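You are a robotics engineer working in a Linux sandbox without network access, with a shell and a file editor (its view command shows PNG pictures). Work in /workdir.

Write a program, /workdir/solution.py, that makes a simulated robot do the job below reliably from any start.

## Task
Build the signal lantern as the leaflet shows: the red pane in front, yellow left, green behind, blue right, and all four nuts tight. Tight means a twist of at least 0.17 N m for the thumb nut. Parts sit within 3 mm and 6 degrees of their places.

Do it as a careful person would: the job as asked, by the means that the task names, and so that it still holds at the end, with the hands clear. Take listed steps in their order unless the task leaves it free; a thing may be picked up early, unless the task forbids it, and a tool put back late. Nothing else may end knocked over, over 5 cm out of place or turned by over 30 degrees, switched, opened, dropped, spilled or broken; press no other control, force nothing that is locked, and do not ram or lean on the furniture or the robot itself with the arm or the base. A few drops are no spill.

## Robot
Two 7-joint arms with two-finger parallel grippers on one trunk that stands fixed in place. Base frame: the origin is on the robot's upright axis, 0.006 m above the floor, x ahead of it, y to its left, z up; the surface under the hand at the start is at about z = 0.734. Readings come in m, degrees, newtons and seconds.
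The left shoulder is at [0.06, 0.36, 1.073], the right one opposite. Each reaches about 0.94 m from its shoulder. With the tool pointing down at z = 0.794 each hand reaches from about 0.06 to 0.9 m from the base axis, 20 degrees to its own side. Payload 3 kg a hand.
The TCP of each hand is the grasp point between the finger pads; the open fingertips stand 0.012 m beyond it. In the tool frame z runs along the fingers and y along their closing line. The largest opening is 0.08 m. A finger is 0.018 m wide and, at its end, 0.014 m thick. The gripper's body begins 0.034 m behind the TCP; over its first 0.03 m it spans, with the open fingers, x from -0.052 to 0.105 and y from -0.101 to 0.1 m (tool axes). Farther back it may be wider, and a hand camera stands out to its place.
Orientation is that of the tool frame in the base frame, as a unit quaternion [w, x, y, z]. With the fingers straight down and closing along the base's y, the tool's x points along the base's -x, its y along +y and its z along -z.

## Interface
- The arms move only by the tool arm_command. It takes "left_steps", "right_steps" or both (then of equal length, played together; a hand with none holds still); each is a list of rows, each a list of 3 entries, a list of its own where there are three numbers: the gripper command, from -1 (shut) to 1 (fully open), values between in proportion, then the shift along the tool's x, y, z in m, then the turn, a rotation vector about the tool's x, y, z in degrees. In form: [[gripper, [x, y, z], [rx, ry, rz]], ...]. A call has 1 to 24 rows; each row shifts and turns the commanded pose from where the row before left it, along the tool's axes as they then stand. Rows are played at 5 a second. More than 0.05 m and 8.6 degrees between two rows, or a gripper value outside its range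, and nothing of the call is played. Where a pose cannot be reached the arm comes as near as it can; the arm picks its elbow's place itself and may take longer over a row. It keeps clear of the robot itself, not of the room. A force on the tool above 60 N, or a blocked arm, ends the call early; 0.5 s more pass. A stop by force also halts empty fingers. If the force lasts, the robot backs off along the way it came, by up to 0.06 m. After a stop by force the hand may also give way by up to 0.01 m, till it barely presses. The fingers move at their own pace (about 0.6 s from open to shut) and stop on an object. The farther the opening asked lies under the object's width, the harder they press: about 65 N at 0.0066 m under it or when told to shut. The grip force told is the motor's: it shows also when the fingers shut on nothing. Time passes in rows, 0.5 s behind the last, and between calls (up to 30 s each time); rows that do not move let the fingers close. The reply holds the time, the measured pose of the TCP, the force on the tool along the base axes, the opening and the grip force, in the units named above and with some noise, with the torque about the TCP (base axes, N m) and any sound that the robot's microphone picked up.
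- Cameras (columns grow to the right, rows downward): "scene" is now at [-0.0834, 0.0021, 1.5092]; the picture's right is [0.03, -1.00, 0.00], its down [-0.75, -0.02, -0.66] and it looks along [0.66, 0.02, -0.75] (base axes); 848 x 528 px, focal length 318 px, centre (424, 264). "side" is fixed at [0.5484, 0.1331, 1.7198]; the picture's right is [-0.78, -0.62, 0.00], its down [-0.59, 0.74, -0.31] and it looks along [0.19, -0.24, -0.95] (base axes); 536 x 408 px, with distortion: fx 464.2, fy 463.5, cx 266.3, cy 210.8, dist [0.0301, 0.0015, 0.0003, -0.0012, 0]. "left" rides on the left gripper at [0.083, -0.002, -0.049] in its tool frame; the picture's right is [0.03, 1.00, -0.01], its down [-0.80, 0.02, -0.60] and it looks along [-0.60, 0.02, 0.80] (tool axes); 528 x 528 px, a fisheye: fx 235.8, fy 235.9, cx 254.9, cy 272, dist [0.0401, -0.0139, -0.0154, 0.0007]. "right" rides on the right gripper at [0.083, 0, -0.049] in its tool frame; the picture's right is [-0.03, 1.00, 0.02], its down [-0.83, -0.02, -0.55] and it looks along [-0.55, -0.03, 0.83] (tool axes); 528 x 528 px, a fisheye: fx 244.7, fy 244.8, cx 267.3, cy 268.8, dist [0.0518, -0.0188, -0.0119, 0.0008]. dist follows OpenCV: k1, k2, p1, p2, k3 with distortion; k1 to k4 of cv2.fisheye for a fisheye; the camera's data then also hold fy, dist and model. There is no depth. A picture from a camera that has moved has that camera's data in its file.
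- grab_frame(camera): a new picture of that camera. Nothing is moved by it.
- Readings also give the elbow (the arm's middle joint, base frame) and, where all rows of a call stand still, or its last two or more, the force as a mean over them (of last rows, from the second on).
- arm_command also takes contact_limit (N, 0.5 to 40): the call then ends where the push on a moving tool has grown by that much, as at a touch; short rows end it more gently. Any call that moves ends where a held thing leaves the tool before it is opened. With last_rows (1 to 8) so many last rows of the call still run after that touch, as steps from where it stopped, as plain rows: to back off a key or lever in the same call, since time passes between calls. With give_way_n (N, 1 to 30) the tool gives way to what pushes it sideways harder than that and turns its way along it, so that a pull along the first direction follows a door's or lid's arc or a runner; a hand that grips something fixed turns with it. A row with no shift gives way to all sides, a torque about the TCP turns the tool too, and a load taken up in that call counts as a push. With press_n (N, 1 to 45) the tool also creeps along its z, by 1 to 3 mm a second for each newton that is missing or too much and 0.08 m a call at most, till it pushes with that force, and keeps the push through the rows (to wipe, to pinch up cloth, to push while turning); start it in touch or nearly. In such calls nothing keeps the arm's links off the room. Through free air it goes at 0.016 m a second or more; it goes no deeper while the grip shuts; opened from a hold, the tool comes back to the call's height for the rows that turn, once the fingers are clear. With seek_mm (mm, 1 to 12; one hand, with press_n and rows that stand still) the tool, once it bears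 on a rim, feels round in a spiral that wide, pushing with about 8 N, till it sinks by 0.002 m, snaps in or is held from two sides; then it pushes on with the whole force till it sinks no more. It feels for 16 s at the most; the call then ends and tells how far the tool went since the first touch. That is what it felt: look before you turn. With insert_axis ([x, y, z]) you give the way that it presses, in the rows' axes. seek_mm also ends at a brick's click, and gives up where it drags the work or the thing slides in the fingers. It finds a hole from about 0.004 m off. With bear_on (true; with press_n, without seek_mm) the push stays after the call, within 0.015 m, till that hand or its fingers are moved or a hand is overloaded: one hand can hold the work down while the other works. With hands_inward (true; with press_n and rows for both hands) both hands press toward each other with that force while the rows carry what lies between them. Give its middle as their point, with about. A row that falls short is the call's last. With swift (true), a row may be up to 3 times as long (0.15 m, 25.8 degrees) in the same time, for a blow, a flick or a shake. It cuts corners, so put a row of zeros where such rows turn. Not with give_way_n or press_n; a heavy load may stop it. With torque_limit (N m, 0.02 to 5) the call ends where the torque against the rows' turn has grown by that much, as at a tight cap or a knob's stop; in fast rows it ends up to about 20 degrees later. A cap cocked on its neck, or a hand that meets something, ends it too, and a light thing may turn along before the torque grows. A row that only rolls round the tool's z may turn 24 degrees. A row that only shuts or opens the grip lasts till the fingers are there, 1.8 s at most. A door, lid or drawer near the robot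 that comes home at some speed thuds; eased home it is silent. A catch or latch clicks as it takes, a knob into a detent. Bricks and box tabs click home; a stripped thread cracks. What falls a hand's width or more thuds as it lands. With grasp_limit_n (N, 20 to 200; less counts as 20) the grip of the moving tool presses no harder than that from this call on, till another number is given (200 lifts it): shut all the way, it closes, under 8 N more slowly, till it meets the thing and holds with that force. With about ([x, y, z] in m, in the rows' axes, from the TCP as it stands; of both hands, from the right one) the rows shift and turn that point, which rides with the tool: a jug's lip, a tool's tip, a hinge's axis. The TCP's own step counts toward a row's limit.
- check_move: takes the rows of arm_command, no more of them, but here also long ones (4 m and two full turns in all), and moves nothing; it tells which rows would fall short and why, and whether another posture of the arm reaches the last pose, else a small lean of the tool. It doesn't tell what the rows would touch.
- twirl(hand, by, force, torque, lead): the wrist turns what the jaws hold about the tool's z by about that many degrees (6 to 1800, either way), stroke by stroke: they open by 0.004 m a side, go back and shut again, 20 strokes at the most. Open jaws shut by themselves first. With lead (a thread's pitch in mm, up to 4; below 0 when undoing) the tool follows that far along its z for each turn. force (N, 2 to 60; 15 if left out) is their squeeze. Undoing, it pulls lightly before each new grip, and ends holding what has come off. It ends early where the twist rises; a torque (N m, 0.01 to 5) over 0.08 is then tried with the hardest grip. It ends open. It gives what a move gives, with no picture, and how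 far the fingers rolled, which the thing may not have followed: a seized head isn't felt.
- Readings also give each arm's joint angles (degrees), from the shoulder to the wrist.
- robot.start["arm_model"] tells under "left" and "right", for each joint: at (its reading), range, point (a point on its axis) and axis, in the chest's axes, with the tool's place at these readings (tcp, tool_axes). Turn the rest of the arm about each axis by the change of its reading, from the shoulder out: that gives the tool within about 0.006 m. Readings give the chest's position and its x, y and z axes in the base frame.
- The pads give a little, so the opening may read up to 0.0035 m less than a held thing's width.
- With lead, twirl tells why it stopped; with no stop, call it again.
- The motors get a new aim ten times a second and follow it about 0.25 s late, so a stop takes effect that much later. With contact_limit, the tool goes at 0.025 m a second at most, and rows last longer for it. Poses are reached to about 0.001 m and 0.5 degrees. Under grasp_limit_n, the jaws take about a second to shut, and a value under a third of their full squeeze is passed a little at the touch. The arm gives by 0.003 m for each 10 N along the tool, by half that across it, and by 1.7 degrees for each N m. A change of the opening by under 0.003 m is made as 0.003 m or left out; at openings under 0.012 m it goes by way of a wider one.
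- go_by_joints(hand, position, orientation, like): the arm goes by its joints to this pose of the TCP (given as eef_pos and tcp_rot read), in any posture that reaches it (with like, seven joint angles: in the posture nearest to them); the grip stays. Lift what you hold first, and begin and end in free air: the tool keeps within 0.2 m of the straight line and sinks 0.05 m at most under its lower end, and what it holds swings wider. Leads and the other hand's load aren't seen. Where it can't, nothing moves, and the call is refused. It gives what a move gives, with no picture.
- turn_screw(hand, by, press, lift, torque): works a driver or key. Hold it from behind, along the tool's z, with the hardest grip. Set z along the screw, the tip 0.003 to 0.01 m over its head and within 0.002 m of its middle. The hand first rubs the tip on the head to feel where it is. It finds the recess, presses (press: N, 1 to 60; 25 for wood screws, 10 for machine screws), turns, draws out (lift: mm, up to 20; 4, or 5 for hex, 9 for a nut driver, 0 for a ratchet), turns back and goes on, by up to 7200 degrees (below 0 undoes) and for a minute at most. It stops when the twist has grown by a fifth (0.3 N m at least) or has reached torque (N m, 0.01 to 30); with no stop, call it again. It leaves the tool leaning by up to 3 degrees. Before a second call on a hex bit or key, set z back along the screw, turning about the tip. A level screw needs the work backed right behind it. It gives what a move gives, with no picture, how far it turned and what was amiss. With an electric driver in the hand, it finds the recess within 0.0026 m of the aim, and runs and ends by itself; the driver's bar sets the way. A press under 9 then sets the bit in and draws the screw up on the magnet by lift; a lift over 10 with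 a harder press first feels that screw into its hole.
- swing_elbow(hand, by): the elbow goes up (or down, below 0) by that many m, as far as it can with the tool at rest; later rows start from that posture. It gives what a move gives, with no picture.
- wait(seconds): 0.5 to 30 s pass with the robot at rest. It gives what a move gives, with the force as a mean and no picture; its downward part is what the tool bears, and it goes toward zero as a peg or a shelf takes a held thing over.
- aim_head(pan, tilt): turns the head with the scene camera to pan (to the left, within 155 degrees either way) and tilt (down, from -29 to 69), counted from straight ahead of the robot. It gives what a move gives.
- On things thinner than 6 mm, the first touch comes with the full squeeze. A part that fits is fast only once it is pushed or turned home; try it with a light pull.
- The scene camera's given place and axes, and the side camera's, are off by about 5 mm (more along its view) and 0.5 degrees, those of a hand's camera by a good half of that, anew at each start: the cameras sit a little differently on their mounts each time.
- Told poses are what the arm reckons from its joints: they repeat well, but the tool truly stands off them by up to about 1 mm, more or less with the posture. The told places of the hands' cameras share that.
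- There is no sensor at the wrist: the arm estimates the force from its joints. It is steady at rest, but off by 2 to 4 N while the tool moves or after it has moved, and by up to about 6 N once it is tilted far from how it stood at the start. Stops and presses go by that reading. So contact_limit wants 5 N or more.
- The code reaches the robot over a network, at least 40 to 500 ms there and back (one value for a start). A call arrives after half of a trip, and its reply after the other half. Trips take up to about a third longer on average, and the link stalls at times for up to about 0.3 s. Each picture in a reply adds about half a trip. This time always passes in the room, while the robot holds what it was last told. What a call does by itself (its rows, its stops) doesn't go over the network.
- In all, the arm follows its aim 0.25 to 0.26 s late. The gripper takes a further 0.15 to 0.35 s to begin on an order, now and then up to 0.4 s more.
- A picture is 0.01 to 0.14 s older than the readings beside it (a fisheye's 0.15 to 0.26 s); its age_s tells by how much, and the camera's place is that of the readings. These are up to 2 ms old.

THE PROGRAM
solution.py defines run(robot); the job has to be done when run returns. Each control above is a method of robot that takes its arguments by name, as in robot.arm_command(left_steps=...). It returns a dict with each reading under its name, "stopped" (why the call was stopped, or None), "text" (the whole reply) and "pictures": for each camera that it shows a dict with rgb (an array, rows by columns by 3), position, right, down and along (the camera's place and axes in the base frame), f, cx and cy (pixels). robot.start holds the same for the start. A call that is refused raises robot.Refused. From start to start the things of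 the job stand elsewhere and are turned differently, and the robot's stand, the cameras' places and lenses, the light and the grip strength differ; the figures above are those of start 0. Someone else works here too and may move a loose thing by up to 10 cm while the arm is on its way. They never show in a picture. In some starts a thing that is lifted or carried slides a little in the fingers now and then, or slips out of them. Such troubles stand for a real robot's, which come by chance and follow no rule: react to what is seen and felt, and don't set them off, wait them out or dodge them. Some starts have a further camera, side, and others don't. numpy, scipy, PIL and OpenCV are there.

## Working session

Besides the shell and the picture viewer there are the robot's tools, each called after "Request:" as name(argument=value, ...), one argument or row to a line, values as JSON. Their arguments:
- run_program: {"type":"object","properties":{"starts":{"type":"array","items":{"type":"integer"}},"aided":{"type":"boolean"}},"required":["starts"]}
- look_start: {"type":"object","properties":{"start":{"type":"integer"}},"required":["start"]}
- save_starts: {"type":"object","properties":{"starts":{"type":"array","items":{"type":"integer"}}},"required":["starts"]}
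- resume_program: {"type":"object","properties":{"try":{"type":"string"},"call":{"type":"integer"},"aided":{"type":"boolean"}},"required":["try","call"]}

Start 0 reads:
t: 0.0
left_eef_pos: [0.603, 0.2489, 1.0127]
left_tcp_rot: [0.0, 0.0, 1.0, 0.0]
left_ft_force: [0.0, 0.0, 0.0]
left_ft_torque: [0.0, 0.0, 0.0]
left_opening: 0.08
left_grip_force: 0.1
left_joint angles: [7.1, 4.7, 4.5, 121.7, -0.5, 53.6, 11.9]
left_elbow: [0.1661, 0.3398, 1.3809]
right_eef_pos: [0.6033, -0.2552, 1.0773]
right_tcp_rot: [0.0, 0.0, 1.0, 0.0]
right_ft_force: [0.0, 0.0, 0.0]
right_ft_torque: [0.0, 0.0, 0.0]
right_opening: 0.08
right_grip_force: 0.0
right_joint angles: [6.1, 0.7, 4.9, 116.7, -0.1, 62.6, 11.0]
right_elbow: [0.1451, -0.3439, 1.388]
chest position: [0.0001, -0.0001, 1.073]
chest axes: [[1.0, -0.0001, 0.0], [0.0001, 1.0, 0.0], [0.0, 0.0, 1.0]]
head pan, tilt: [1.5, 48.7]
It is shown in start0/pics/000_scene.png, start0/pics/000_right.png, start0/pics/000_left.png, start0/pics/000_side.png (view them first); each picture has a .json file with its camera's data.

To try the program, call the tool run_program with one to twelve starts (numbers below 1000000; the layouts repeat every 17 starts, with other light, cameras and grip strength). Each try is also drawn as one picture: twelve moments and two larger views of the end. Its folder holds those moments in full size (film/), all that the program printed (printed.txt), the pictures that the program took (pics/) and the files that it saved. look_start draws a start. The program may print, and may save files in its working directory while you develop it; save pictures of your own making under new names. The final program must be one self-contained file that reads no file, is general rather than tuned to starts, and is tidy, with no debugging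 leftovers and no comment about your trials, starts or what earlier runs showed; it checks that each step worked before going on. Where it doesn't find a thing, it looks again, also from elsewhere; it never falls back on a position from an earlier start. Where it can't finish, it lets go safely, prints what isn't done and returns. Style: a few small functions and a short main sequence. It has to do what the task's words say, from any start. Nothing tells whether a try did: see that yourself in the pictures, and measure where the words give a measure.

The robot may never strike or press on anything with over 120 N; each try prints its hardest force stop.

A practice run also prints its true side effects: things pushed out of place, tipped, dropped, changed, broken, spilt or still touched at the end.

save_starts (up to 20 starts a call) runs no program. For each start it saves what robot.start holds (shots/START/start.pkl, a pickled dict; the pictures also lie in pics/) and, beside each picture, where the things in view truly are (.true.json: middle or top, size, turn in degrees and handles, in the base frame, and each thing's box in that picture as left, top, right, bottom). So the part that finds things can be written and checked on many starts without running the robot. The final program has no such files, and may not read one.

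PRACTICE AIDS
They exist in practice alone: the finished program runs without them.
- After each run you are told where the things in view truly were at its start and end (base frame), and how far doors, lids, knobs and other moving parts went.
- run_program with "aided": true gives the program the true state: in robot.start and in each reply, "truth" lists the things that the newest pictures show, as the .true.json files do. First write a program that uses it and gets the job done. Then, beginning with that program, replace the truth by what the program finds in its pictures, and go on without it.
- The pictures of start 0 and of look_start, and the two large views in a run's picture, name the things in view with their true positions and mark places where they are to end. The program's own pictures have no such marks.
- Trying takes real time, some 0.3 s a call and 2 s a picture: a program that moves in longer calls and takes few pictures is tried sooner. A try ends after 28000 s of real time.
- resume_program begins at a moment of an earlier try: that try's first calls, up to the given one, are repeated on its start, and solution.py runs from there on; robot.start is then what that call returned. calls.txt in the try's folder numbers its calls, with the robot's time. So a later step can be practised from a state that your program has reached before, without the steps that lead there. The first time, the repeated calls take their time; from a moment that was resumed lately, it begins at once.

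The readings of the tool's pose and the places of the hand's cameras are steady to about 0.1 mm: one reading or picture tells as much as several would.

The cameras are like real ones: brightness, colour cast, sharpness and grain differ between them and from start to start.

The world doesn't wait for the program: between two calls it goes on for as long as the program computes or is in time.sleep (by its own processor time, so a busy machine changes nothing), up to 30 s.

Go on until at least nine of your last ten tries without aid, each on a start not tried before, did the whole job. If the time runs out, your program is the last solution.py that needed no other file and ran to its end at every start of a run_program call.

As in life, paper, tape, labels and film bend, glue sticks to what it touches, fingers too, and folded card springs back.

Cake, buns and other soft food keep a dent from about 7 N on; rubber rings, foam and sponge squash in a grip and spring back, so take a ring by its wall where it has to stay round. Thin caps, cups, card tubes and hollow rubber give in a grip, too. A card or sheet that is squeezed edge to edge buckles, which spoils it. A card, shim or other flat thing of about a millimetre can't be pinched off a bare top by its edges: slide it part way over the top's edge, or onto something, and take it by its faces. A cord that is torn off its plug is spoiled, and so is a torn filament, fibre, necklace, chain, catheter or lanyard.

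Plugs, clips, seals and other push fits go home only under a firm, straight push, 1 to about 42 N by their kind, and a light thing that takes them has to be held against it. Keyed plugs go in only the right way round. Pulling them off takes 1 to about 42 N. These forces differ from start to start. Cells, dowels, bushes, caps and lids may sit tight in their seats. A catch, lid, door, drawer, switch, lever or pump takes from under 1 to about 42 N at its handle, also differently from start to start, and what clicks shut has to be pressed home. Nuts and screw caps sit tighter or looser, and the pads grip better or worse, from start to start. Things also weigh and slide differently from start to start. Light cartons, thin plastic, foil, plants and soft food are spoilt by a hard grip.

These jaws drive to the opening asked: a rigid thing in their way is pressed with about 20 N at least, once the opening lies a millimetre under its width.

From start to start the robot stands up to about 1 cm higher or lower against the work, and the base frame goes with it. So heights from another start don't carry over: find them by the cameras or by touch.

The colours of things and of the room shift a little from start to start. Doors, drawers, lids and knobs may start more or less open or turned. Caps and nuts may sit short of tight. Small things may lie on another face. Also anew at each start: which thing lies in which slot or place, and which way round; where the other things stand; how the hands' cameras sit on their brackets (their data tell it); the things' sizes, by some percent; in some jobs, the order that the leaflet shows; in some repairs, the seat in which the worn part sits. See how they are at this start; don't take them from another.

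```bash
cd /workdir; ls -laR . | head -50; for f in start0/pics/*.json; do echo $f; cat $f; echo; done; nproc; free -g; python3 -c "import cv2, scipy, numpy; print(cv2.__version__, scipy.__version__, numpy.__version__)"
```

```text
.:
total 16
drwxr-xr-x  4 agent agent 4096 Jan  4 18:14 .
drwxr-xr-x 22 root  root  4096 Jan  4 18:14 ..
drwxr-xr-x  2 agent agent 4096 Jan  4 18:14 pics
drwxr-xr-x  3 agent agent 4096 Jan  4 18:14 start0

./pics:
total 8
drwxr-xr-x 2 agent agent 4096 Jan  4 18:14 .
drwxr-xr-x 4 agent agent 4096 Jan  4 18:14 ..

./start0:
total 12
drwxr-xr-x 3 agent agent 4096 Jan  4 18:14 .
drwxr-xr-x 4 agent agent 4096 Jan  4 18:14 ..
drwxr-xr-x 2 agent agent 4096 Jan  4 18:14 pics

./start0/pics:
total 1664
drwxr-xr-x 2 agent agent   4096 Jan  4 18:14 .
drwxr-xr-x 3 agent agent   4096 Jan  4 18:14 ..
-rw-r--r-- 1 agent agent    272 Jan  1  1970 000_left.json
-rw-r--r-- 1 agent agent 357097 Jan  1  1970 000_left.png
-rw-r--r-- 1 agent agent    274 Jan  1  1970 000_right.json
-rw-r--r-- 1 agent agent 377757 Jan  1  1970 000_right.png
-rw-r--r-- 1 agent agent    199 Jan  1  1970 000_scene.json
-rw-r--r-- 1 agent agent 591808 Jan  1  1970 000_scene.png
-rw-r--r-- 1 agent agent    277 Jan  1  1970 000_side.json
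-rw-r--r-- 1 agent agent 342084 Jan  1  1970 000_side.png
start0/pics/000_left.json
{"position": [0.5218, 0.2473, 1.0599], "right": [-0.0323, 0.9995, 0.0061], "down": [0.8034, 0.0224, 0.595], "along": [0.5945, 0.0241, -0.8037], "f": 235.8, "cx": 254.9, "cy": 272.0, "fy": 235.9, "dist": [0.0401, -0.0139, -0.0154, 0.0007], "model": "fisheye", "age_s": 0.2}
start0/pics/000_right.json
{"position": [0.5202, -0.2548, 1.1262], "right": [0.032, 0.9994, -0.0148], "down": [0.8352, -0.0186, 0.5497], "along": [0.549, -0.03, -0.8353], "f": 244.7, "cx": 267.3, "cy": 268.8, "fy": 244.8, "dist": [0.0518, -0.0188, -0.0119, 0.0008], "model": "fisheye", "age_s": 0.216}
start0/pics/000_scene.json
{"position": [-0.0834, 0.0021, 1.5092], "right": [0.0254, -0.9997, 0.0], "down": [-0.7506, -0.0191, -0.6604], "along": [0.6602, 0.0168, -0.7509], "f": 317.9, "cx": 424.0, "cy": 264.0, "age_s": 0.023}
start0/pics/000_side.json
{"position": [0.5484, 0.1331, 1.7198], "right": [-0.7832, -0.6217, 0.0], "down": [-0.5907, 0.7442, -0.3118], "along": [0.1939, -0.2442, -0.9501], "f": 464.2, "cx": 266.3, "cy": 210.8, "fy": 463.5, "dist": [0.0301, 0.0015, 0.0003, -0.0012, 0], "model": "radial", "age_s": 0.031}
2
               total        used        free      shared  buff/cache   available
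Mem:               3           0           3           0           0           3
Swap:              0           0           0
4.12.0 1.16.1 2.3.5
```

View /workdir/start0/pics/000_scene.png

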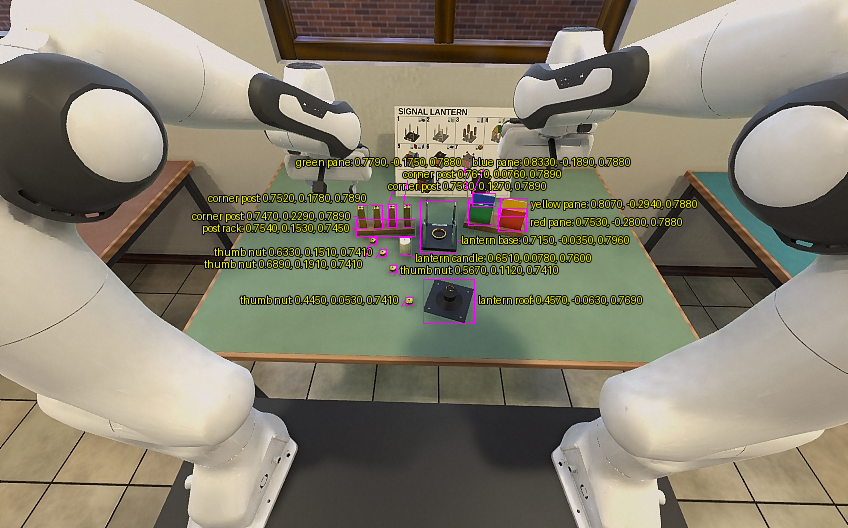

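View /workdir/start0/pics/000_right.png

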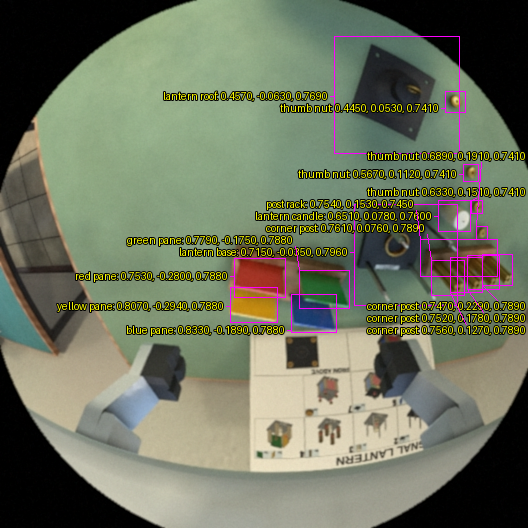

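View /workdir/start0/pics/000_left.png

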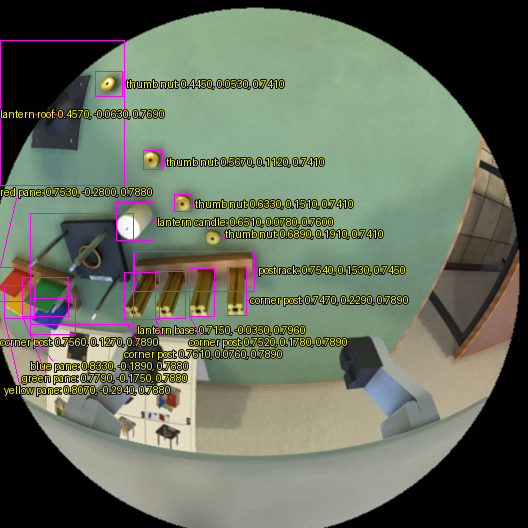

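View /workdir/start0/pics/000_side.png

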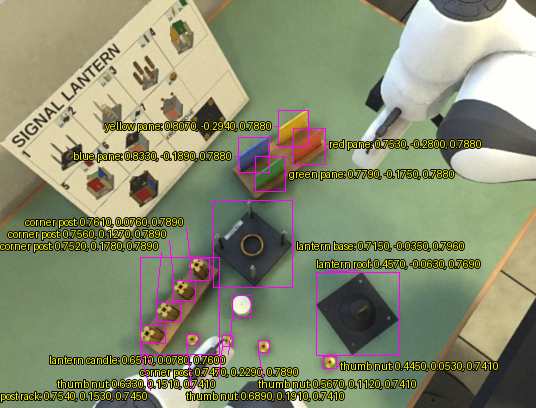

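Request:
save_starts(
  starts=[0,1,2,3,4,5,6,7,8,9,10,11,12,13,14,15,16],
)

```text
shots/0: start.pkl, pics/000_scene.true.json, pics/000_right.true.json, pics/000_left.true.json, pics/000_side.true.json
shots/1: start.pkl, pics/000_scene.true.json, pics/000_right.true.json, pics/000_left.true.json, pics/000_side.true.json
shots/2: start.pkl, pics/000_scene.true.json, pics/000_right.true.json, pics/000_left.true.json, pics/000_side.true.json
shots/3: start.pkl, pics/000_scene.true.json, pics/000_right.true.json, pics/000_left.true.json, pics/000_side.true.json
shots/4: start.pkl, pics/000_scene.true.json, pics/000_right.true.json, pics/000_left.true.json, pics/000_side.true.json
shots/5: start.pkl, pics/000_scene.true.json, pics/000_right.true.json, pics/000_left.true.json, pics/000_side.true.json
shots/6: start.pkl, pics/000_scene.true.json, pics/000_right.true.json, pics/000_left.true.json, pics/000_side.true.json
shots/7: start.pkl, pics/000_scene.true.json, pics/000_right.true.json, pics/000_left.true.json, pics/000_side.true.json
shots/8: start.pkl, pics/000_scene.true.json, pics/000_right.true.json, pics/000_left.true.json, pics/000_side.true.json
shots/9: start.pkl, pics/000_scene.true.json, pics/000_right.true.json, pics/000_left.true.json, pics/000_side.true.json
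shots/10: start.pkl, pics/000_scene.true.json, pics/000_right.true.json, pics/000_left.true.json, pics/000_side.true.json
shots/11: start.pkl, pics/000_scene.true.json, pics/000_right.true.json, pics/000_left.true.json, pics/000_side.true.json
shots/12: start.pkl, pics/000_scene.true.json, pics/000_right.true.json, pics/000_left.true.json, pics/000_side.true.json
shots/13: start.pkl, pics/000_scene.true.json, pics/000_right.true.json, pics/000_left.true.json, pics/000_side.true.json
shots/14: start.pkl, pics/000_scene.true.json, pics/000_right.true.json, pics/000_left.true.json, pics/000_side.true.json
shots/15: start.pkl, pics/000_scene.true.json, pics/000_right.true.json, pics/000_left.true.json, pics/000_side.true.json
shots/16: start.pkl, pics/000_scene.true.json, pics/000_right.true.json, pics/000_left.true.json, pics/000_side.true.json
```

```bash
cd /workdir; ls shots/0 shots/0/pics; python3 -c "
import json
for t in json.load(open('shots/0/pics/000_scene.true.json')): print(t)
" ; cat shots/0/pics/000_scene.true.json | head -c 600; python3 -c "
import pickle
d=pickle.load(open('shots/0/start.pkl','rb'))
for k,v in d.items():
    if k!='pictures': print(k,v)
    else:
        for c,p in v.items(): print(c,{a:(b if a!='rgb' else b.shape) for a,b in p.items()})
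"
```

```text
shots/0:
pics
start.pkl

shots/0/pics:
000_left.json
000_left.png
000_left.true.json
000_right.json
000_right.png
000_right.true.json
000_scene.json
000_scene.png
000_scene.true.json
000_side.json
000_side.png
000_side.true.json
time_s
things
{"time_s": 0.0, "things": [{"name": "lantern base", "centre": [0.715, -0.035, 0.796], "size": [0.123, 0.123, 0.124], "yaw": 87.0, "tilt": 0, "foot_top_z": [0.734, 0.858], "box": [420, 201, 457, 252]}, {"name": "lantern candle", "centre": [0.651, 0.078, 0.76], "size": [0.037, 0.037, 0.051], "yaw": 143.0, "tilt": 0, "foot_top_z": [0.734, 0.785], "box": [399, 237, 411, 255]}, {"name": "corner post", "centre": [0.747, 0.229, 0.789], "size": [0.02, 0.02, 0.098], "yaw": 95.0, "tilt": 0, "foot_top_z": [0.74, 0.838], "box": [357, 205, 367, 228]}, {"name": "corner post", "centre": [0.752, 0.178, 0.789]stopped None
text t: 0.0
left_eef_pos: [0.603, 0.2489, 1.0127]
left_tcp_rot: [0.0, 0.0, 1.0, 0.0]
left_ft_force: [0.0, 0.0, 0.0]
left_ft_torque: [0.0, 0.0, 0.0]
left_opening: 0.08
left_grip_force: 0.1
left_joint angles: [7.1, 4.7, 4.5, 121.7, -0.5, 53.6, 11.9]
left_elbow: [0.1661, 0.3398, 1.3809]
right_eef_pos: [0.6033, -0.2552, 1.0773]
right_tcp_rot: [0.0, 0.0, 1.0, 0.0]
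right_ft_force: [0.0, 0.0, 0.0]
right_ft_torque: [0.0, 0.0, 0.0]
right_opening: 0.08
right_grip_force: 0.0
right_joint angles: [6.1, 0.7, 4.9, 116.7, -0.1, 62.6, 11.0]
right_elbow: [0.1451, -0.3439, 1.388]
chest position: [0.0001, -0.0001, 1.073]
chest axes: [[1.0, -0.0001, 0.0], [0.0001, 1.0, 0.0], [0.0, 0.0, 1.0]]
head pan, tilt: [1.5, 48.7]
t 0.0
left_eef_pos [0.603, 0.2489, 1.0127]
left_tcp_rot [0.0, 0.0, 1.0, 0.0]
left_ft_force [0.0, 0.0, 0.0]
left_ft_torque [0.0, 0.0, 0.0]
left_opening 0.08
left_grip_force 0.1
left_joint angles [7.1, 4.7, 4.5, 121.7, -0.5, 53.6, 11.9]
left_elbow [0.1661, 0.3398, 1.3809]
right_eef_pos [0.6033, -0.2552, 1.0773]
right_tcp_rot [0.0, 0.0, 1.0, 0.0]
right_ft_force [0.0, 0.0, 0.0]
right_ft_torque [0.0, 0.0, 0.0]
right_opening 0.08
right_grip_force 0.0
right_joint angles [6.1, 0.7, 4.9, 116.7, -0.1, 62.6, 11.0]
right_elbow [0.1451, -0.3439, 1.388]
chest position [0.0001, -0.0001, 1.073]
chest axes [[1.0, -0.0001, 0.0], [0.0001, 1.0, 0.0], [0.0, 0.0, 1.0]]
head pan, tilt [1.5, 48.7]
scene {'position': array([-0.0834,  0.0021,  1.5092]), 'right': array([ 0.0254, -0.9997,  0.    ]), 'down': array([-0.7506, -0.0191, -0.6604]), 'along': array([ 0.6602,  0.0168, -0.7509]), 'f': 317.9, 'cx': 424.0, 'cy': 264.0, 'age_s': 0.023, 'rgb': (528, 848, 3)}
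right {'position': array([ 0.5202, -0.2548,  1.1262]), 'right': array([ 0.032 ,  0.9994, -0.0148]), 'down': array([ 0.8352, -0.0186,  0.5497]), 'along': array([ 0.549 , -0.03  , -0.8353]), 'f': 244.7, 'cx': 267.3, 'cy': 268.8, 'fy': 244.8, 'dist': array([ 0.0518, -0.0188, -0.0119,  0.0008]), 'model': 'fisheye', 'age_s': 0.216, 'rgb': (528, 528, 3)}
left {'position': array([0.5218, 0.2473, 1.0599]), 'right': array([-0.0323,  0.9995,  0.0061]), 'down': array([0.8034, 0.0224, 0.595 ]), 'along': array([ 0.5945,  0.0241, -0.8037]), 'f': 235.8, 'cx': 254.9, 'cy': 272.0, 'fy': 235.9, 'dist': array([ 0.0401, -0.0139, -0.0154,  0.0007]), 'model': 'fisheye', 'age_s': 0.2, 'rgb': (528, 528, 3)}
side {'position': array([0.5484, 0.1331, 1.7198]), 'right': array([-0.7832, -0.6217,  0.    ]), 'down': array([-0.5907,  0.7442, -0.3118]), 'along': array([ 0.1939, -0.2442, -0.9501]), 'f': 464.2, 'cx': 266.3, 'cy': 210.8, 'fy': 463.5, 'dist': array([ 0.0301,  0.0015,  0.0003, -0.0012,  0.    ]), 'model': 'radial', 'age_s': 0.031, 'rgb': (408, 536, 3)}
arm_model {'left': {'at': [7.13, 4.72, 4.51, 121.69, -0.47, 53.58, 11.88], 'range': [[-164.0, 164.0], [-99.0, 99.0], [-164.0, 164.0], [6.0, 174.0], [-164.0, 164.0], [-33.0, 179.0], [-209.0, 119.0]], 'point': [[0.06, 0.36, 0.0], [0.06, 0.36, 0.0], [0.0858, 0.3568, 0.3149], [0.1663, 0.3402, 0.3082], [0.5168, 0.267, 0.1467], [0.5168, 0.267, 0.1467], [0.603, 0.2489, 0.0397]], 'axis': [[0.0, 0.0, -1.0], [0.1241, 0.9923, 0.0], [-0.0817, 0.0102, -0.9966], [0.2014, 0.9795, -0.0065], [-0.7877, 0.1659, 0.5934], [0.2062, 0.9785, 0.0002], [-0.0004, -0.0001, 1.0]], 'slides': [False, False, False, False, False, False, False], 'tcp': [0.603, 0.2489, -0.0603], 'tool_axes': [[-1.0, 0.0003, -0.0004], [0.0003, 1.0, 0.0001], [0.0004, 0.0001, -1.0]]}, 'right': {'at':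 [6.08, 0.71, 4.87, 116.68, -0.07, 62.62, 10.99], 'range': [[-164.0, 164.0], [-99.0, 99.0], [-164.0, 164.0], [6.0, 174.0], [-164.0, 164.0], [-33.0, 179.0], [-209.0, 119.0]], 'point': [[0.06, -0.36, 0.0], [0.06, -0.36, 0.0], [0.0639, -0.3596, 0.316], [0.1449, -0.3439, 0.315], [0.5168, -0.2718, 0.2116], [0.5168, -0.2718, 0.2116], [0.6032, -0.255, 0.1046]], 'axis': [[0.0, 0.0, 1.0], [-0.106, 0.9944, 0.0], [0.0122, 0.0013, 0.9999], [-0.19, 0.9818, 0.001], [0.8717, 0.1692, -0.46], [-0.1906, 0.9817, 0.0], [0.0, 0.0, -1.0]], 'slides': [False, False, False, False, False, False, False], 'tcp': [0.6032, -0.255, 0.0046], 'tool_axes': [[-1.0, 0.0001, 0.0], [0.0001, 1.0, 0.0], [0.0, 0.0, -1.0]]}}
```

```bash
cd /workdir; cat > tools_truth.py <<'E'
import json,glob
def truth(s):
    out={}
    for f in glob.glob(f'/workdir/shots/{s}/pics/*.true.json'):
        for t in json.load(open(f))['things']:
            t=dict(t); t.pop('box',None)
            out[(t['name'],tuple(t.get('centre',[0])))]=t
    return [out[k] for k in sorted(out)]
E
python3 -c "
from tools_truth import *
for s in range(17):
    print('---',s)
    for t in truth(s):
        if s<3: print(t)
"
python3 -c "
import pickle,cv2,numpy as np
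ims=[]
for s in range(17):
    d=pickle.load(open(f'shots/{s}/start.pkl','rb'))
    print(s,list(d['pictures']),d['left_eef_pos'],d['right_eef_pos'],d['head pan, tilt'],d['chest position'],[ (p['rgb'].shape,p['f']) for p in d['pictures'].values()])
    im=d['pictures']['scene']['rgb']
    h,w=im.shape[:2]
    im=cv2.resize(im[int(h*.15):int(h*.75),int(w*.3):int(w*.7)],(480,420),interpolation=cv2.INTER_CUBIC)
    cv2.putText(im,str(s),(5,25),0,1,(255,0,0),2)
    ims.append(im)
ims.append(ims[0]*0)
for k in range(2):
    m=np.vstack([np.hstack(ims[9*k+3*i:9*k+3*i+3]) for i in range(3)])
    cv2.imwrite(f'pics/m{k}.png',m[...,::-1])
"
```

```text
--- 0
{'name': 'blue pane', 'centre': [0.833, -0.189, 0.788], 'size': [0.078, 0.003, 0.096], 'yaw': 76.0, 'tilt': 0, 'foot_top_z': [0.74, 0.836]}
{'name': 'corner post', 'centre': [0.747, 0.229, 0.789], 'size': [0.02, 0.02, 0.098], 'yaw': 95.0, 'tilt': 0, 'foot_top_z': [0.74, 0.838]}
{'name': 'corner post', 'centre': [0.752, 0.178, 0.789], 'size': [0.02, 0.02, 0.098], 'yaw': 95.0, 'tilt': 0, 'foot_top_z': [0.74, 0.838]}
{'name': 'corner post', 'centre': [0.756, 0.127, 0.789], 'size': [0.02, 0.02, 0.098], 'yaw': 95.0, 'tilt': 0, 'foot_top_z': [0.74, 0.838]}
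{'name': 'corner post', 'centre': [0.761, 0.076, 0.789], 'size': [0.02, 0.02, 0.098], 'yaw': -80.0, 'tilt': 0, 'foot_top_z': [0.74, 0.838]}
{'name': 'green pane', 'centre': [0.779, -0.175, 0.788], 'size': [0.078, 0.003, 0.096], 'yaw': 76.0, 'tilt': 0, 'foot_top_z': [0.74, 0.836]}
{'name': 'lantern base', 'centre': [0.715, -0.035, 0.796], 'size': [0.123, 0.123, 0.124], 'yaw': 87.0, 'tilt': 0, 'foot_top_z': [0.734, 0.858]}
{'name': 'lantern candle', 'centre': [0.651, 0.078, 0.76], 'size': [0.037, 0.037, 0.051], 'yaw': 143.0, 'tilt': 0, 'foot_top_z': [0.734, 0.785]}
{'name': 'lantern roof', 'centre': [0.457, -0.063, 0.769], 'size': [0.123, 0.123, 0.07], 'yaw': -107.0, 'tilt': 0, 'foot_top_z': [0.734, 0.804]}
{'name': 'post rack', 'centre': [0.754, 0.153, 0.745], 'size': [0.201, 0.052, 0.022], 'yaw': -85.0, 'tilt': 0, 'foot_top_z': [0.734, 0.757]}
{'name': 'red pane', 'centre': [0.753, -0.28, 0.788], 'size': [0.078, 0.003, 0.096], 'yaw': -104.0, 'tilt': 0, 'foot_top_z': [0.74, 0.836]}
{'name': 'thumb nut', 'centre': [0.445, 0.053, 0.741], 'size': [0.022, 0.021, 0.014], 'yaw': -103.0, 'tilt': 0, 'foot_top_z': [0.734, 0.748]}
{'name': 'thumb nut', 'centre': [0.567, 0.112, 0.741], 'size': [0.022, 0.021, 0.014], 'yaw': -94.0, 'tilt': 0, 'foot_top_z': [0.734, 0.748]}
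{'name': 'thumb nut', 'centre': [0.633, 0.151, 0.741], 'size': [0.022, 0.021, 0.014], 'yaw': -92.0, 'tilt': 0, 'foot_top_z': [0.734, 0.748]}
{'name': 'thumb nut', 'centre': [0.689, 0.191, 0.741], 'size': [0.022, 0.021, 0.014], 'yaw': -71.0, 'tilt': 0, 'foot_top_z': [0.734, 0.748]}
{'name': 'yellow pane', 'centre': [0.807, -0.294, 0.788], 'size': [0.078, 0.003, 0.096], 'yaw': -104.0, 'tilt': 0, 'foot_top_z': [0.74, 0.836]}
--- 1
{'name': 'blue pane', 'centre': [0.741, -0.27, 0.798], 'size': [0.079, 0.003, 0.096], 'yaw': 84.0, 'tilt': 0, 'foot_top_z': [0.75, 0.847]}
{'name': 'corner post', 'centre': [0.681, 0.089, 0.799], 'size': [0.021, 0.021, 0.098], 'yaw': 175.0, 'tilt': 0, 'foot_top_z': [0.75, 0.849]}
{'name': 'corner post', 'centre': [0.685, 0.14, 0.799], 'size': [0.021, 0.021, 0.098], 'yaw': -100.0, 'tilt': 0, 'foot_top_z': [0.75, 0.849]}
{'name': 'corner post', 'centre': [0.689, 0.192, 0.799], 'size': [0.021, 0.021, 0.098], 'yaw': 85.0, 'tilt': 0, 'foot_top_z': [0.75, 0.849]}
{'name': 'corner post', 'centre': [0.693, 0.243, 0.799], 'size': [0.021, 0.021, 0.098], 'yaw': 85.0, 'tilt': 0, 'foot_top_z': [0.75, 0.849]}
{'name': 'green pane', 'centre': [0.785, -0.384, 0.798], 'size': [0.079, 0.003, 0.096], 'yaw': -96.0, 'tilt': 0, 'foot_top_z': [0.75, 0.847]}
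{'name': 'lantern base', 'centre': [0.65, -0.043, 0.807], 'size': [0.124, 0.124, 0.125], 'yaw': -120.0, 'tilt': 0, 'foot_top_z': [0.745, 0.869]}
{'name': 'lantern candle', 'centre': [0.777, 0.102, 0.77], 'size': [0.037, 0.037, 0.052], 'yaw': -138.0, 'tilt': 0, 'foot_top_z': [0.745, 0.796]}
{'name': 'lantern roof', 'centre': [0.598, -0.279, 0.78], 'size': [0.124, 0.124, 0.07], 'yaw': 64.0, 'tilt': 0, 'foot_top_z': [0.745, 0.815]}
{'name': 'post rack', 'centre': [0.687, 0.166, 0.756], 'size': [0.202, 0.052, 0.022], 'yaw': -95.0, 'tilt': 0, 'foot_top_z': [0.745, 0.767]}
{'name': 'red pane', 'centre': [0.797, -0.276, 0.798], 'size': [0.079, 0.003, 0.096], 'yaw': -96.0, 'tilt': 0, 'foot_top_z': [0.75, 0.847]}
{'name': 'thumb nut', 'centre': [0.504, 0.048, 0.752], 'size': [0.022, 0.021, 0.014], 'yaw': -70.0, 'tilt': 0, 'foot_top_z': [0.745, 0.759]}
{'name': 'thumb nut', 'centre': [0.52, 0.189, 0.752], 'size': [0.022, 0.021, 0.014], 'yaw': -130.0, 'tilt': 0, 'foot_top_z': [0.745, 0.759]}
{'name': 'thumb nut', 'centre': [0.528, 0.101, 0.752], 'size': [0.022, 0.021, 0.014], 'yaw': -64.0, 'tilt': 0, 'foot_top_z': [0.745, 0.759]}
{'name': 'thumb nut', 'centre': [0.606, 0.281, 0.752], 'size': [0.022, 0.021, 0.014], 'yaw': -63.0, 'tilt': 0, 'foot_top_z': [0.745, 0.759]}
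{'name': 'yellow pane', 'centre': [0.729, -0.378, 0.798], 'size': [0.079, 0.003, 0.096], 'yaw': 84.0, 'tilt': 0, 'foot_top_z': [0.75, 0.847]}
--- 2
{'name': 'blue pane', 'centre': [0.816, -0.015, 0.798], 'size': [0.078, 0.003, 0.095], 'yaw': 91.0, 'tilt': 0, 'foot_top_z': [0.751, 0.846]}
{'name': 'corner post', 'centre': [0.792, 0.26, 0.799], 'size': [0.02, 0.02, 0.097], 'yaw': 109.0, 'tilt': 0, 'foot_top_z': [0.751, 0.848]}
{'name': 'corner post', 'centre': [0.808, 0.212, 0.799], 'size': [0.02, 0.02, 0.097], 'yaw': 109.0, 'tilt': 0, 'foot_top_z': [0.751, 0.848]}
{'name': 'corner post', 'centre': [0.824, 0.164, 0.799], 'size': [0.02, 0.02, 0.097], 'yaw': 109.0, 'tilt': 0, 'foot_top_z': [0.751, 0.848]}
{'name': 'corner post', 'centre': [0.841, 0.115, 0.799], 'size': [0.02, 0.02, 0.097], 'yaw': 16.0, 'tilt': 0, 'foot_top_z': [0.751, 0.848]}
{'name': 'green pane', 'centre': [0.818, -0.123, 0.798], 'size': [0.078, 0.003, 0.095], 'yaw': -89.0, 'tilt': 0, 'foot_top_z': [0.751, 0.846]}
{'name': 'lantern base', 'centre': [0.508, 0.037, 0.807], 'size': [0.122, 0.122, 0.123], 'yaw': -150.0, 'tilt': 0, 'foot_top_z': [0.745, 0.868]}
{'name': 'lantern candle', 'centre': [0.679, 0.367, 0.77], 'size': [0.037, 0.037, 0.051], 'yaw': 84.0, 'tilt': 0, 'foot_top_z': [0.745, 0.796]}
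{'name': 'lantern roof', 'centre': [0.582, -0.166, 0.78], 'size': [0.122, 0.122, 0.07], 'yaw': 131.0, 'tilt': 0, 'foot_top_z': [0.745, 0.815]}
{'name': 'post rack', 'centre': [0.816, 0.188, 0.756], 'size': [0.2, 0.052, 0.022], 'yaw': -71.0, 'tilt': 0, 'foot_top_z': [0.745, 0.767]}
{'name': 'red pane', 'centre': [0.762, -0.124, 0.798], 'size': [0.078, 0.003, 0.095], 'yaw': 91.0, 'tilt': 0, 'foot_top_z': [0.751, 0.846]}
{'name': 'thumb nut', 'centre': [0.552, 0.274, 0.752], 'size': [0.022, 0.021, 0.014], 'yaw': -85.0, 'tilt': 0, 'foot_top_z': [0.745, 0.759]}
{'name': 'thumb nut', 'centre': [0.568, 0.332, 0.752], 'size': [0.022, 0.021, 0.014], 'yaw': -65.0, 'tilt': 0, 'foot_top_z': [0.745, 0.759]}
{'name': 'thumb nut', 'centre': [0.576, 0.189, 0.752], 'size': [0.022, 0.021, 0.014], 'yaw': -97.0, 'tilt': 0, 'foot_top_z': [0.745, 0.759]}
{'name': 'thumb nut', 'centre': [0.671, 0.233, 0.752], 'size': [0.022, 0.021, 0.014], 'yaw': -93.0, 'tilt': 0, 'foot_top_z': [0.745, 0.759]}
{'name': 'yellow pane', 'centre': [0.761, -0.016, 0.798], 'size': [0.078, 0.003, 0.095], 'yaw': -89.0, 'tilt': 0, 'foot_top_z': [0.751, 0.846]}
--- 3
--- 4
--- 5
--- 6
--- 7
--- 8
--- 9
--- 10
--- 11
--- 12
--- 13
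--- 14
--- 15
--- 16
0 ['scene', 'right', 'left', 'side'] [0.603, 0.2489, 1.0127] [0.6033, -0.2552, 1.0773] [1.5, 48.7] [0.0001, -0.0001, 1.073] [((528, 848, 3), 317.9), ((528, 528, 3), 244.7), ((528, 528, 3), 235.8), ((408, 536, 3), 464.2)]
1 ['scene', 'right', 'left', 'side'] [0.6526, 0.2018, 1.0143] [0.6178, -0.2693, 0.9958] [-2.7, 44.8] [-0.0001, -0.0, 1.073] [((528, 848, 3), 361.6), ((528, 528, 3), 240.2), ((528, 528, 3), 245.4), ((408, 536, 3), 340.3)]
2 ['scene', 'right', 'left', 'side'] [0.5802, 0.2941, 1.0027] [0.5423, -0.1947, 1.0577] [-1.7, 46.6] [0.0, 0.0003, 1.0731] [((528, 848, 3), 323.7), ((528, 528, 3), 238.2), ((528, 528, 3), 243.5), ((408, 536, 3), 494.8)]
3 ['scene', 'right', 'left', 'side'] [0.6473, 0.1803, 0.9938] [0.3466, -0.6673, 1.0475] [-4.9, 46.7] [-0.0001, -0.0, 1.0728] [((528, 848, 3), 375.3), ((528, 528, 3), 248.5), ((528, 528, 3), 250.1), ((408, 536, 3), 543.1)]
4 ['scene', 'right', 'left', 'side'] [0.4909, 0.2393, 1.0808] [0.4876, -0.1796, 1.0339] [-2.3, 47.6] [-0.0002, 0.0, 1.073] [((528, 848, 3), 366.5), ((528, 528, 3), 234.6), ((528, 528, 3), 239.3), ((408, 536, 3), 540.3)]
5 ['scene', 'right', 'left', 'side'] [0.5423, 0.1055, 1.0115] [0.482, -0.3746, 1.0437] [-9.7, 46.3] [-0.0, 0.0001, 1.0731] [((528, 848, 3), 363.1), ((528, 528, 3), 252.0), ((528, 528, 3), 245.6), ((408, 536, 3), 316.3)]
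6 ['scene', 'right', 'left', 'side'] [0.6144, 0.2231, 1.0479] [0.3691, -0.6443, 1.0159] [2.1, 45.8] [0.0, 0.0, 1.0728] [((528, 848, 3), 383.5), ((528, 528, 3), 236.1), ((528, 528, 3), 232.0), ((408, 536, 3), 567.8)]
7 ['scene', 'right', 'left', 'side'] [0.5522, 0.2881, 1.0131] [0.6068, -0.2144, 1.0699] [-5.0, 47.4] [0.0001, -0.0, 1.0729] [((528, 848, 3), 320.8), ((528, 528, 3), 232.6), ((528, 528, 3), 243.7), ((408, 536, 3), 378.6)]
8 ['scene', 'right', 'left', 'side'] [0.5169, 0.245, 1.0652] [0.5739, -0.2524, 1.0647] [-7.8, 48.1] [0.0001, 0.0001, 1.0731] [((528, 848, 3), 373.6), ((528, 528, 3), 247.0), ((528, 528, 3), 236.3), ((408, 536, 3), 416.4)]
9 ['scene', 'right', 'left', 'side'] [0.5737, 0.2778, 1.0242] [0.6321, -0.2592, 0.9894] [-2.1, 47.1] [0.0, -0.0, 1.0731] [((528, 848, 3), 363.6), ((528, 528, 3), 239.9), ((528, 528, 3), 240.5), ((408, 536, 3), 389.4)]
10 ['scene', 'right', 'left', 'side'] [0.5224, 0.2943, 1.0472] [0.5906, -0.2045, 1.0283] [-4.5, 46.8] [0.0001, -0.0, 1.0729] [((528, 848, 3), 315.9), ((528, 528, 3), 252.3), ((528, 528, 3), 227.7), ((408, 536, 3), 416.2)]
11 ['scene', 'right', 'left', 'side'] [0.4857, 0.2748, 1.0086] [0.5811, -0.228, 1.0028] [7.0, 47.3] [0.0001, -0.0001, 1.0731] [((528, 848, 3), 316.9), ((528, 528, 3), 244.2), ((528, 528, 3), 242.0), ((408, 536, 3), 486.4)]
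12 ['scene', 'right', 'left', 'side'] [0.4938, 0.151, 0.9964] [0.5808, -0.3412, 1.0067] [-2.6, 46.2] [0.0002, 0.0002, 1.0731] [((528, 848, 3), 353.9), ((528, 528, 3), 239.5), ((528, 528, 3), 238.2), ((408, 536, 3), 513.1)]
13 ['scene', 'right', 'left', 'side'] [0.6692, 0.1341, 1.0064] [0.4092, -0.3177, 1.0316] [-6.3, 47.6] [0.0001, 0.0002, 1.073] [((528, 848, 3), 438.7), ((528, 528, 3), 245.6), ((528, 528, 3), 254.0), ((408, 536, 3), 556.6)]
14 ['scene', 'right', 'left', 'side'] [0.596, 0.2965, 1.0248] [0.6327, -0.1867, 1.0644] [2.0, 44.1] [-0.0001, 0.0, 1.073] [((528, 848, 3), 367.4), ((528, 528, 3), 227.1), ((528, 528, 3), 253.9), ((408, 536, 3), 531.0)]
15 ['scene', 'right', 'left', 'side'] [0.479, 0.1856, 1.0713] [0.5181, -0.2448, 0.9899] [-4.0, 46.8] [0.0, 0.0, 1.073] [((528, 848, 3), 413.4), ((528, 528, 3), 244.3), ((528, 528, 3), 245.9), ((408, 536, 3), 551.1)]
16 ['scene', 'right', 'left', 'side'] [0.5349, 0.181, 1.0517] [0.4556, -0.2617, 1.0832] [-6.4, 47.5] [0.0001, -0.0001, 1.073] [((528, 848, 3), 430.1), ((528, 528, 3), 237.5), ((528, 528, 3), 233.4), ((408, 536, 3), 531.6)]
```

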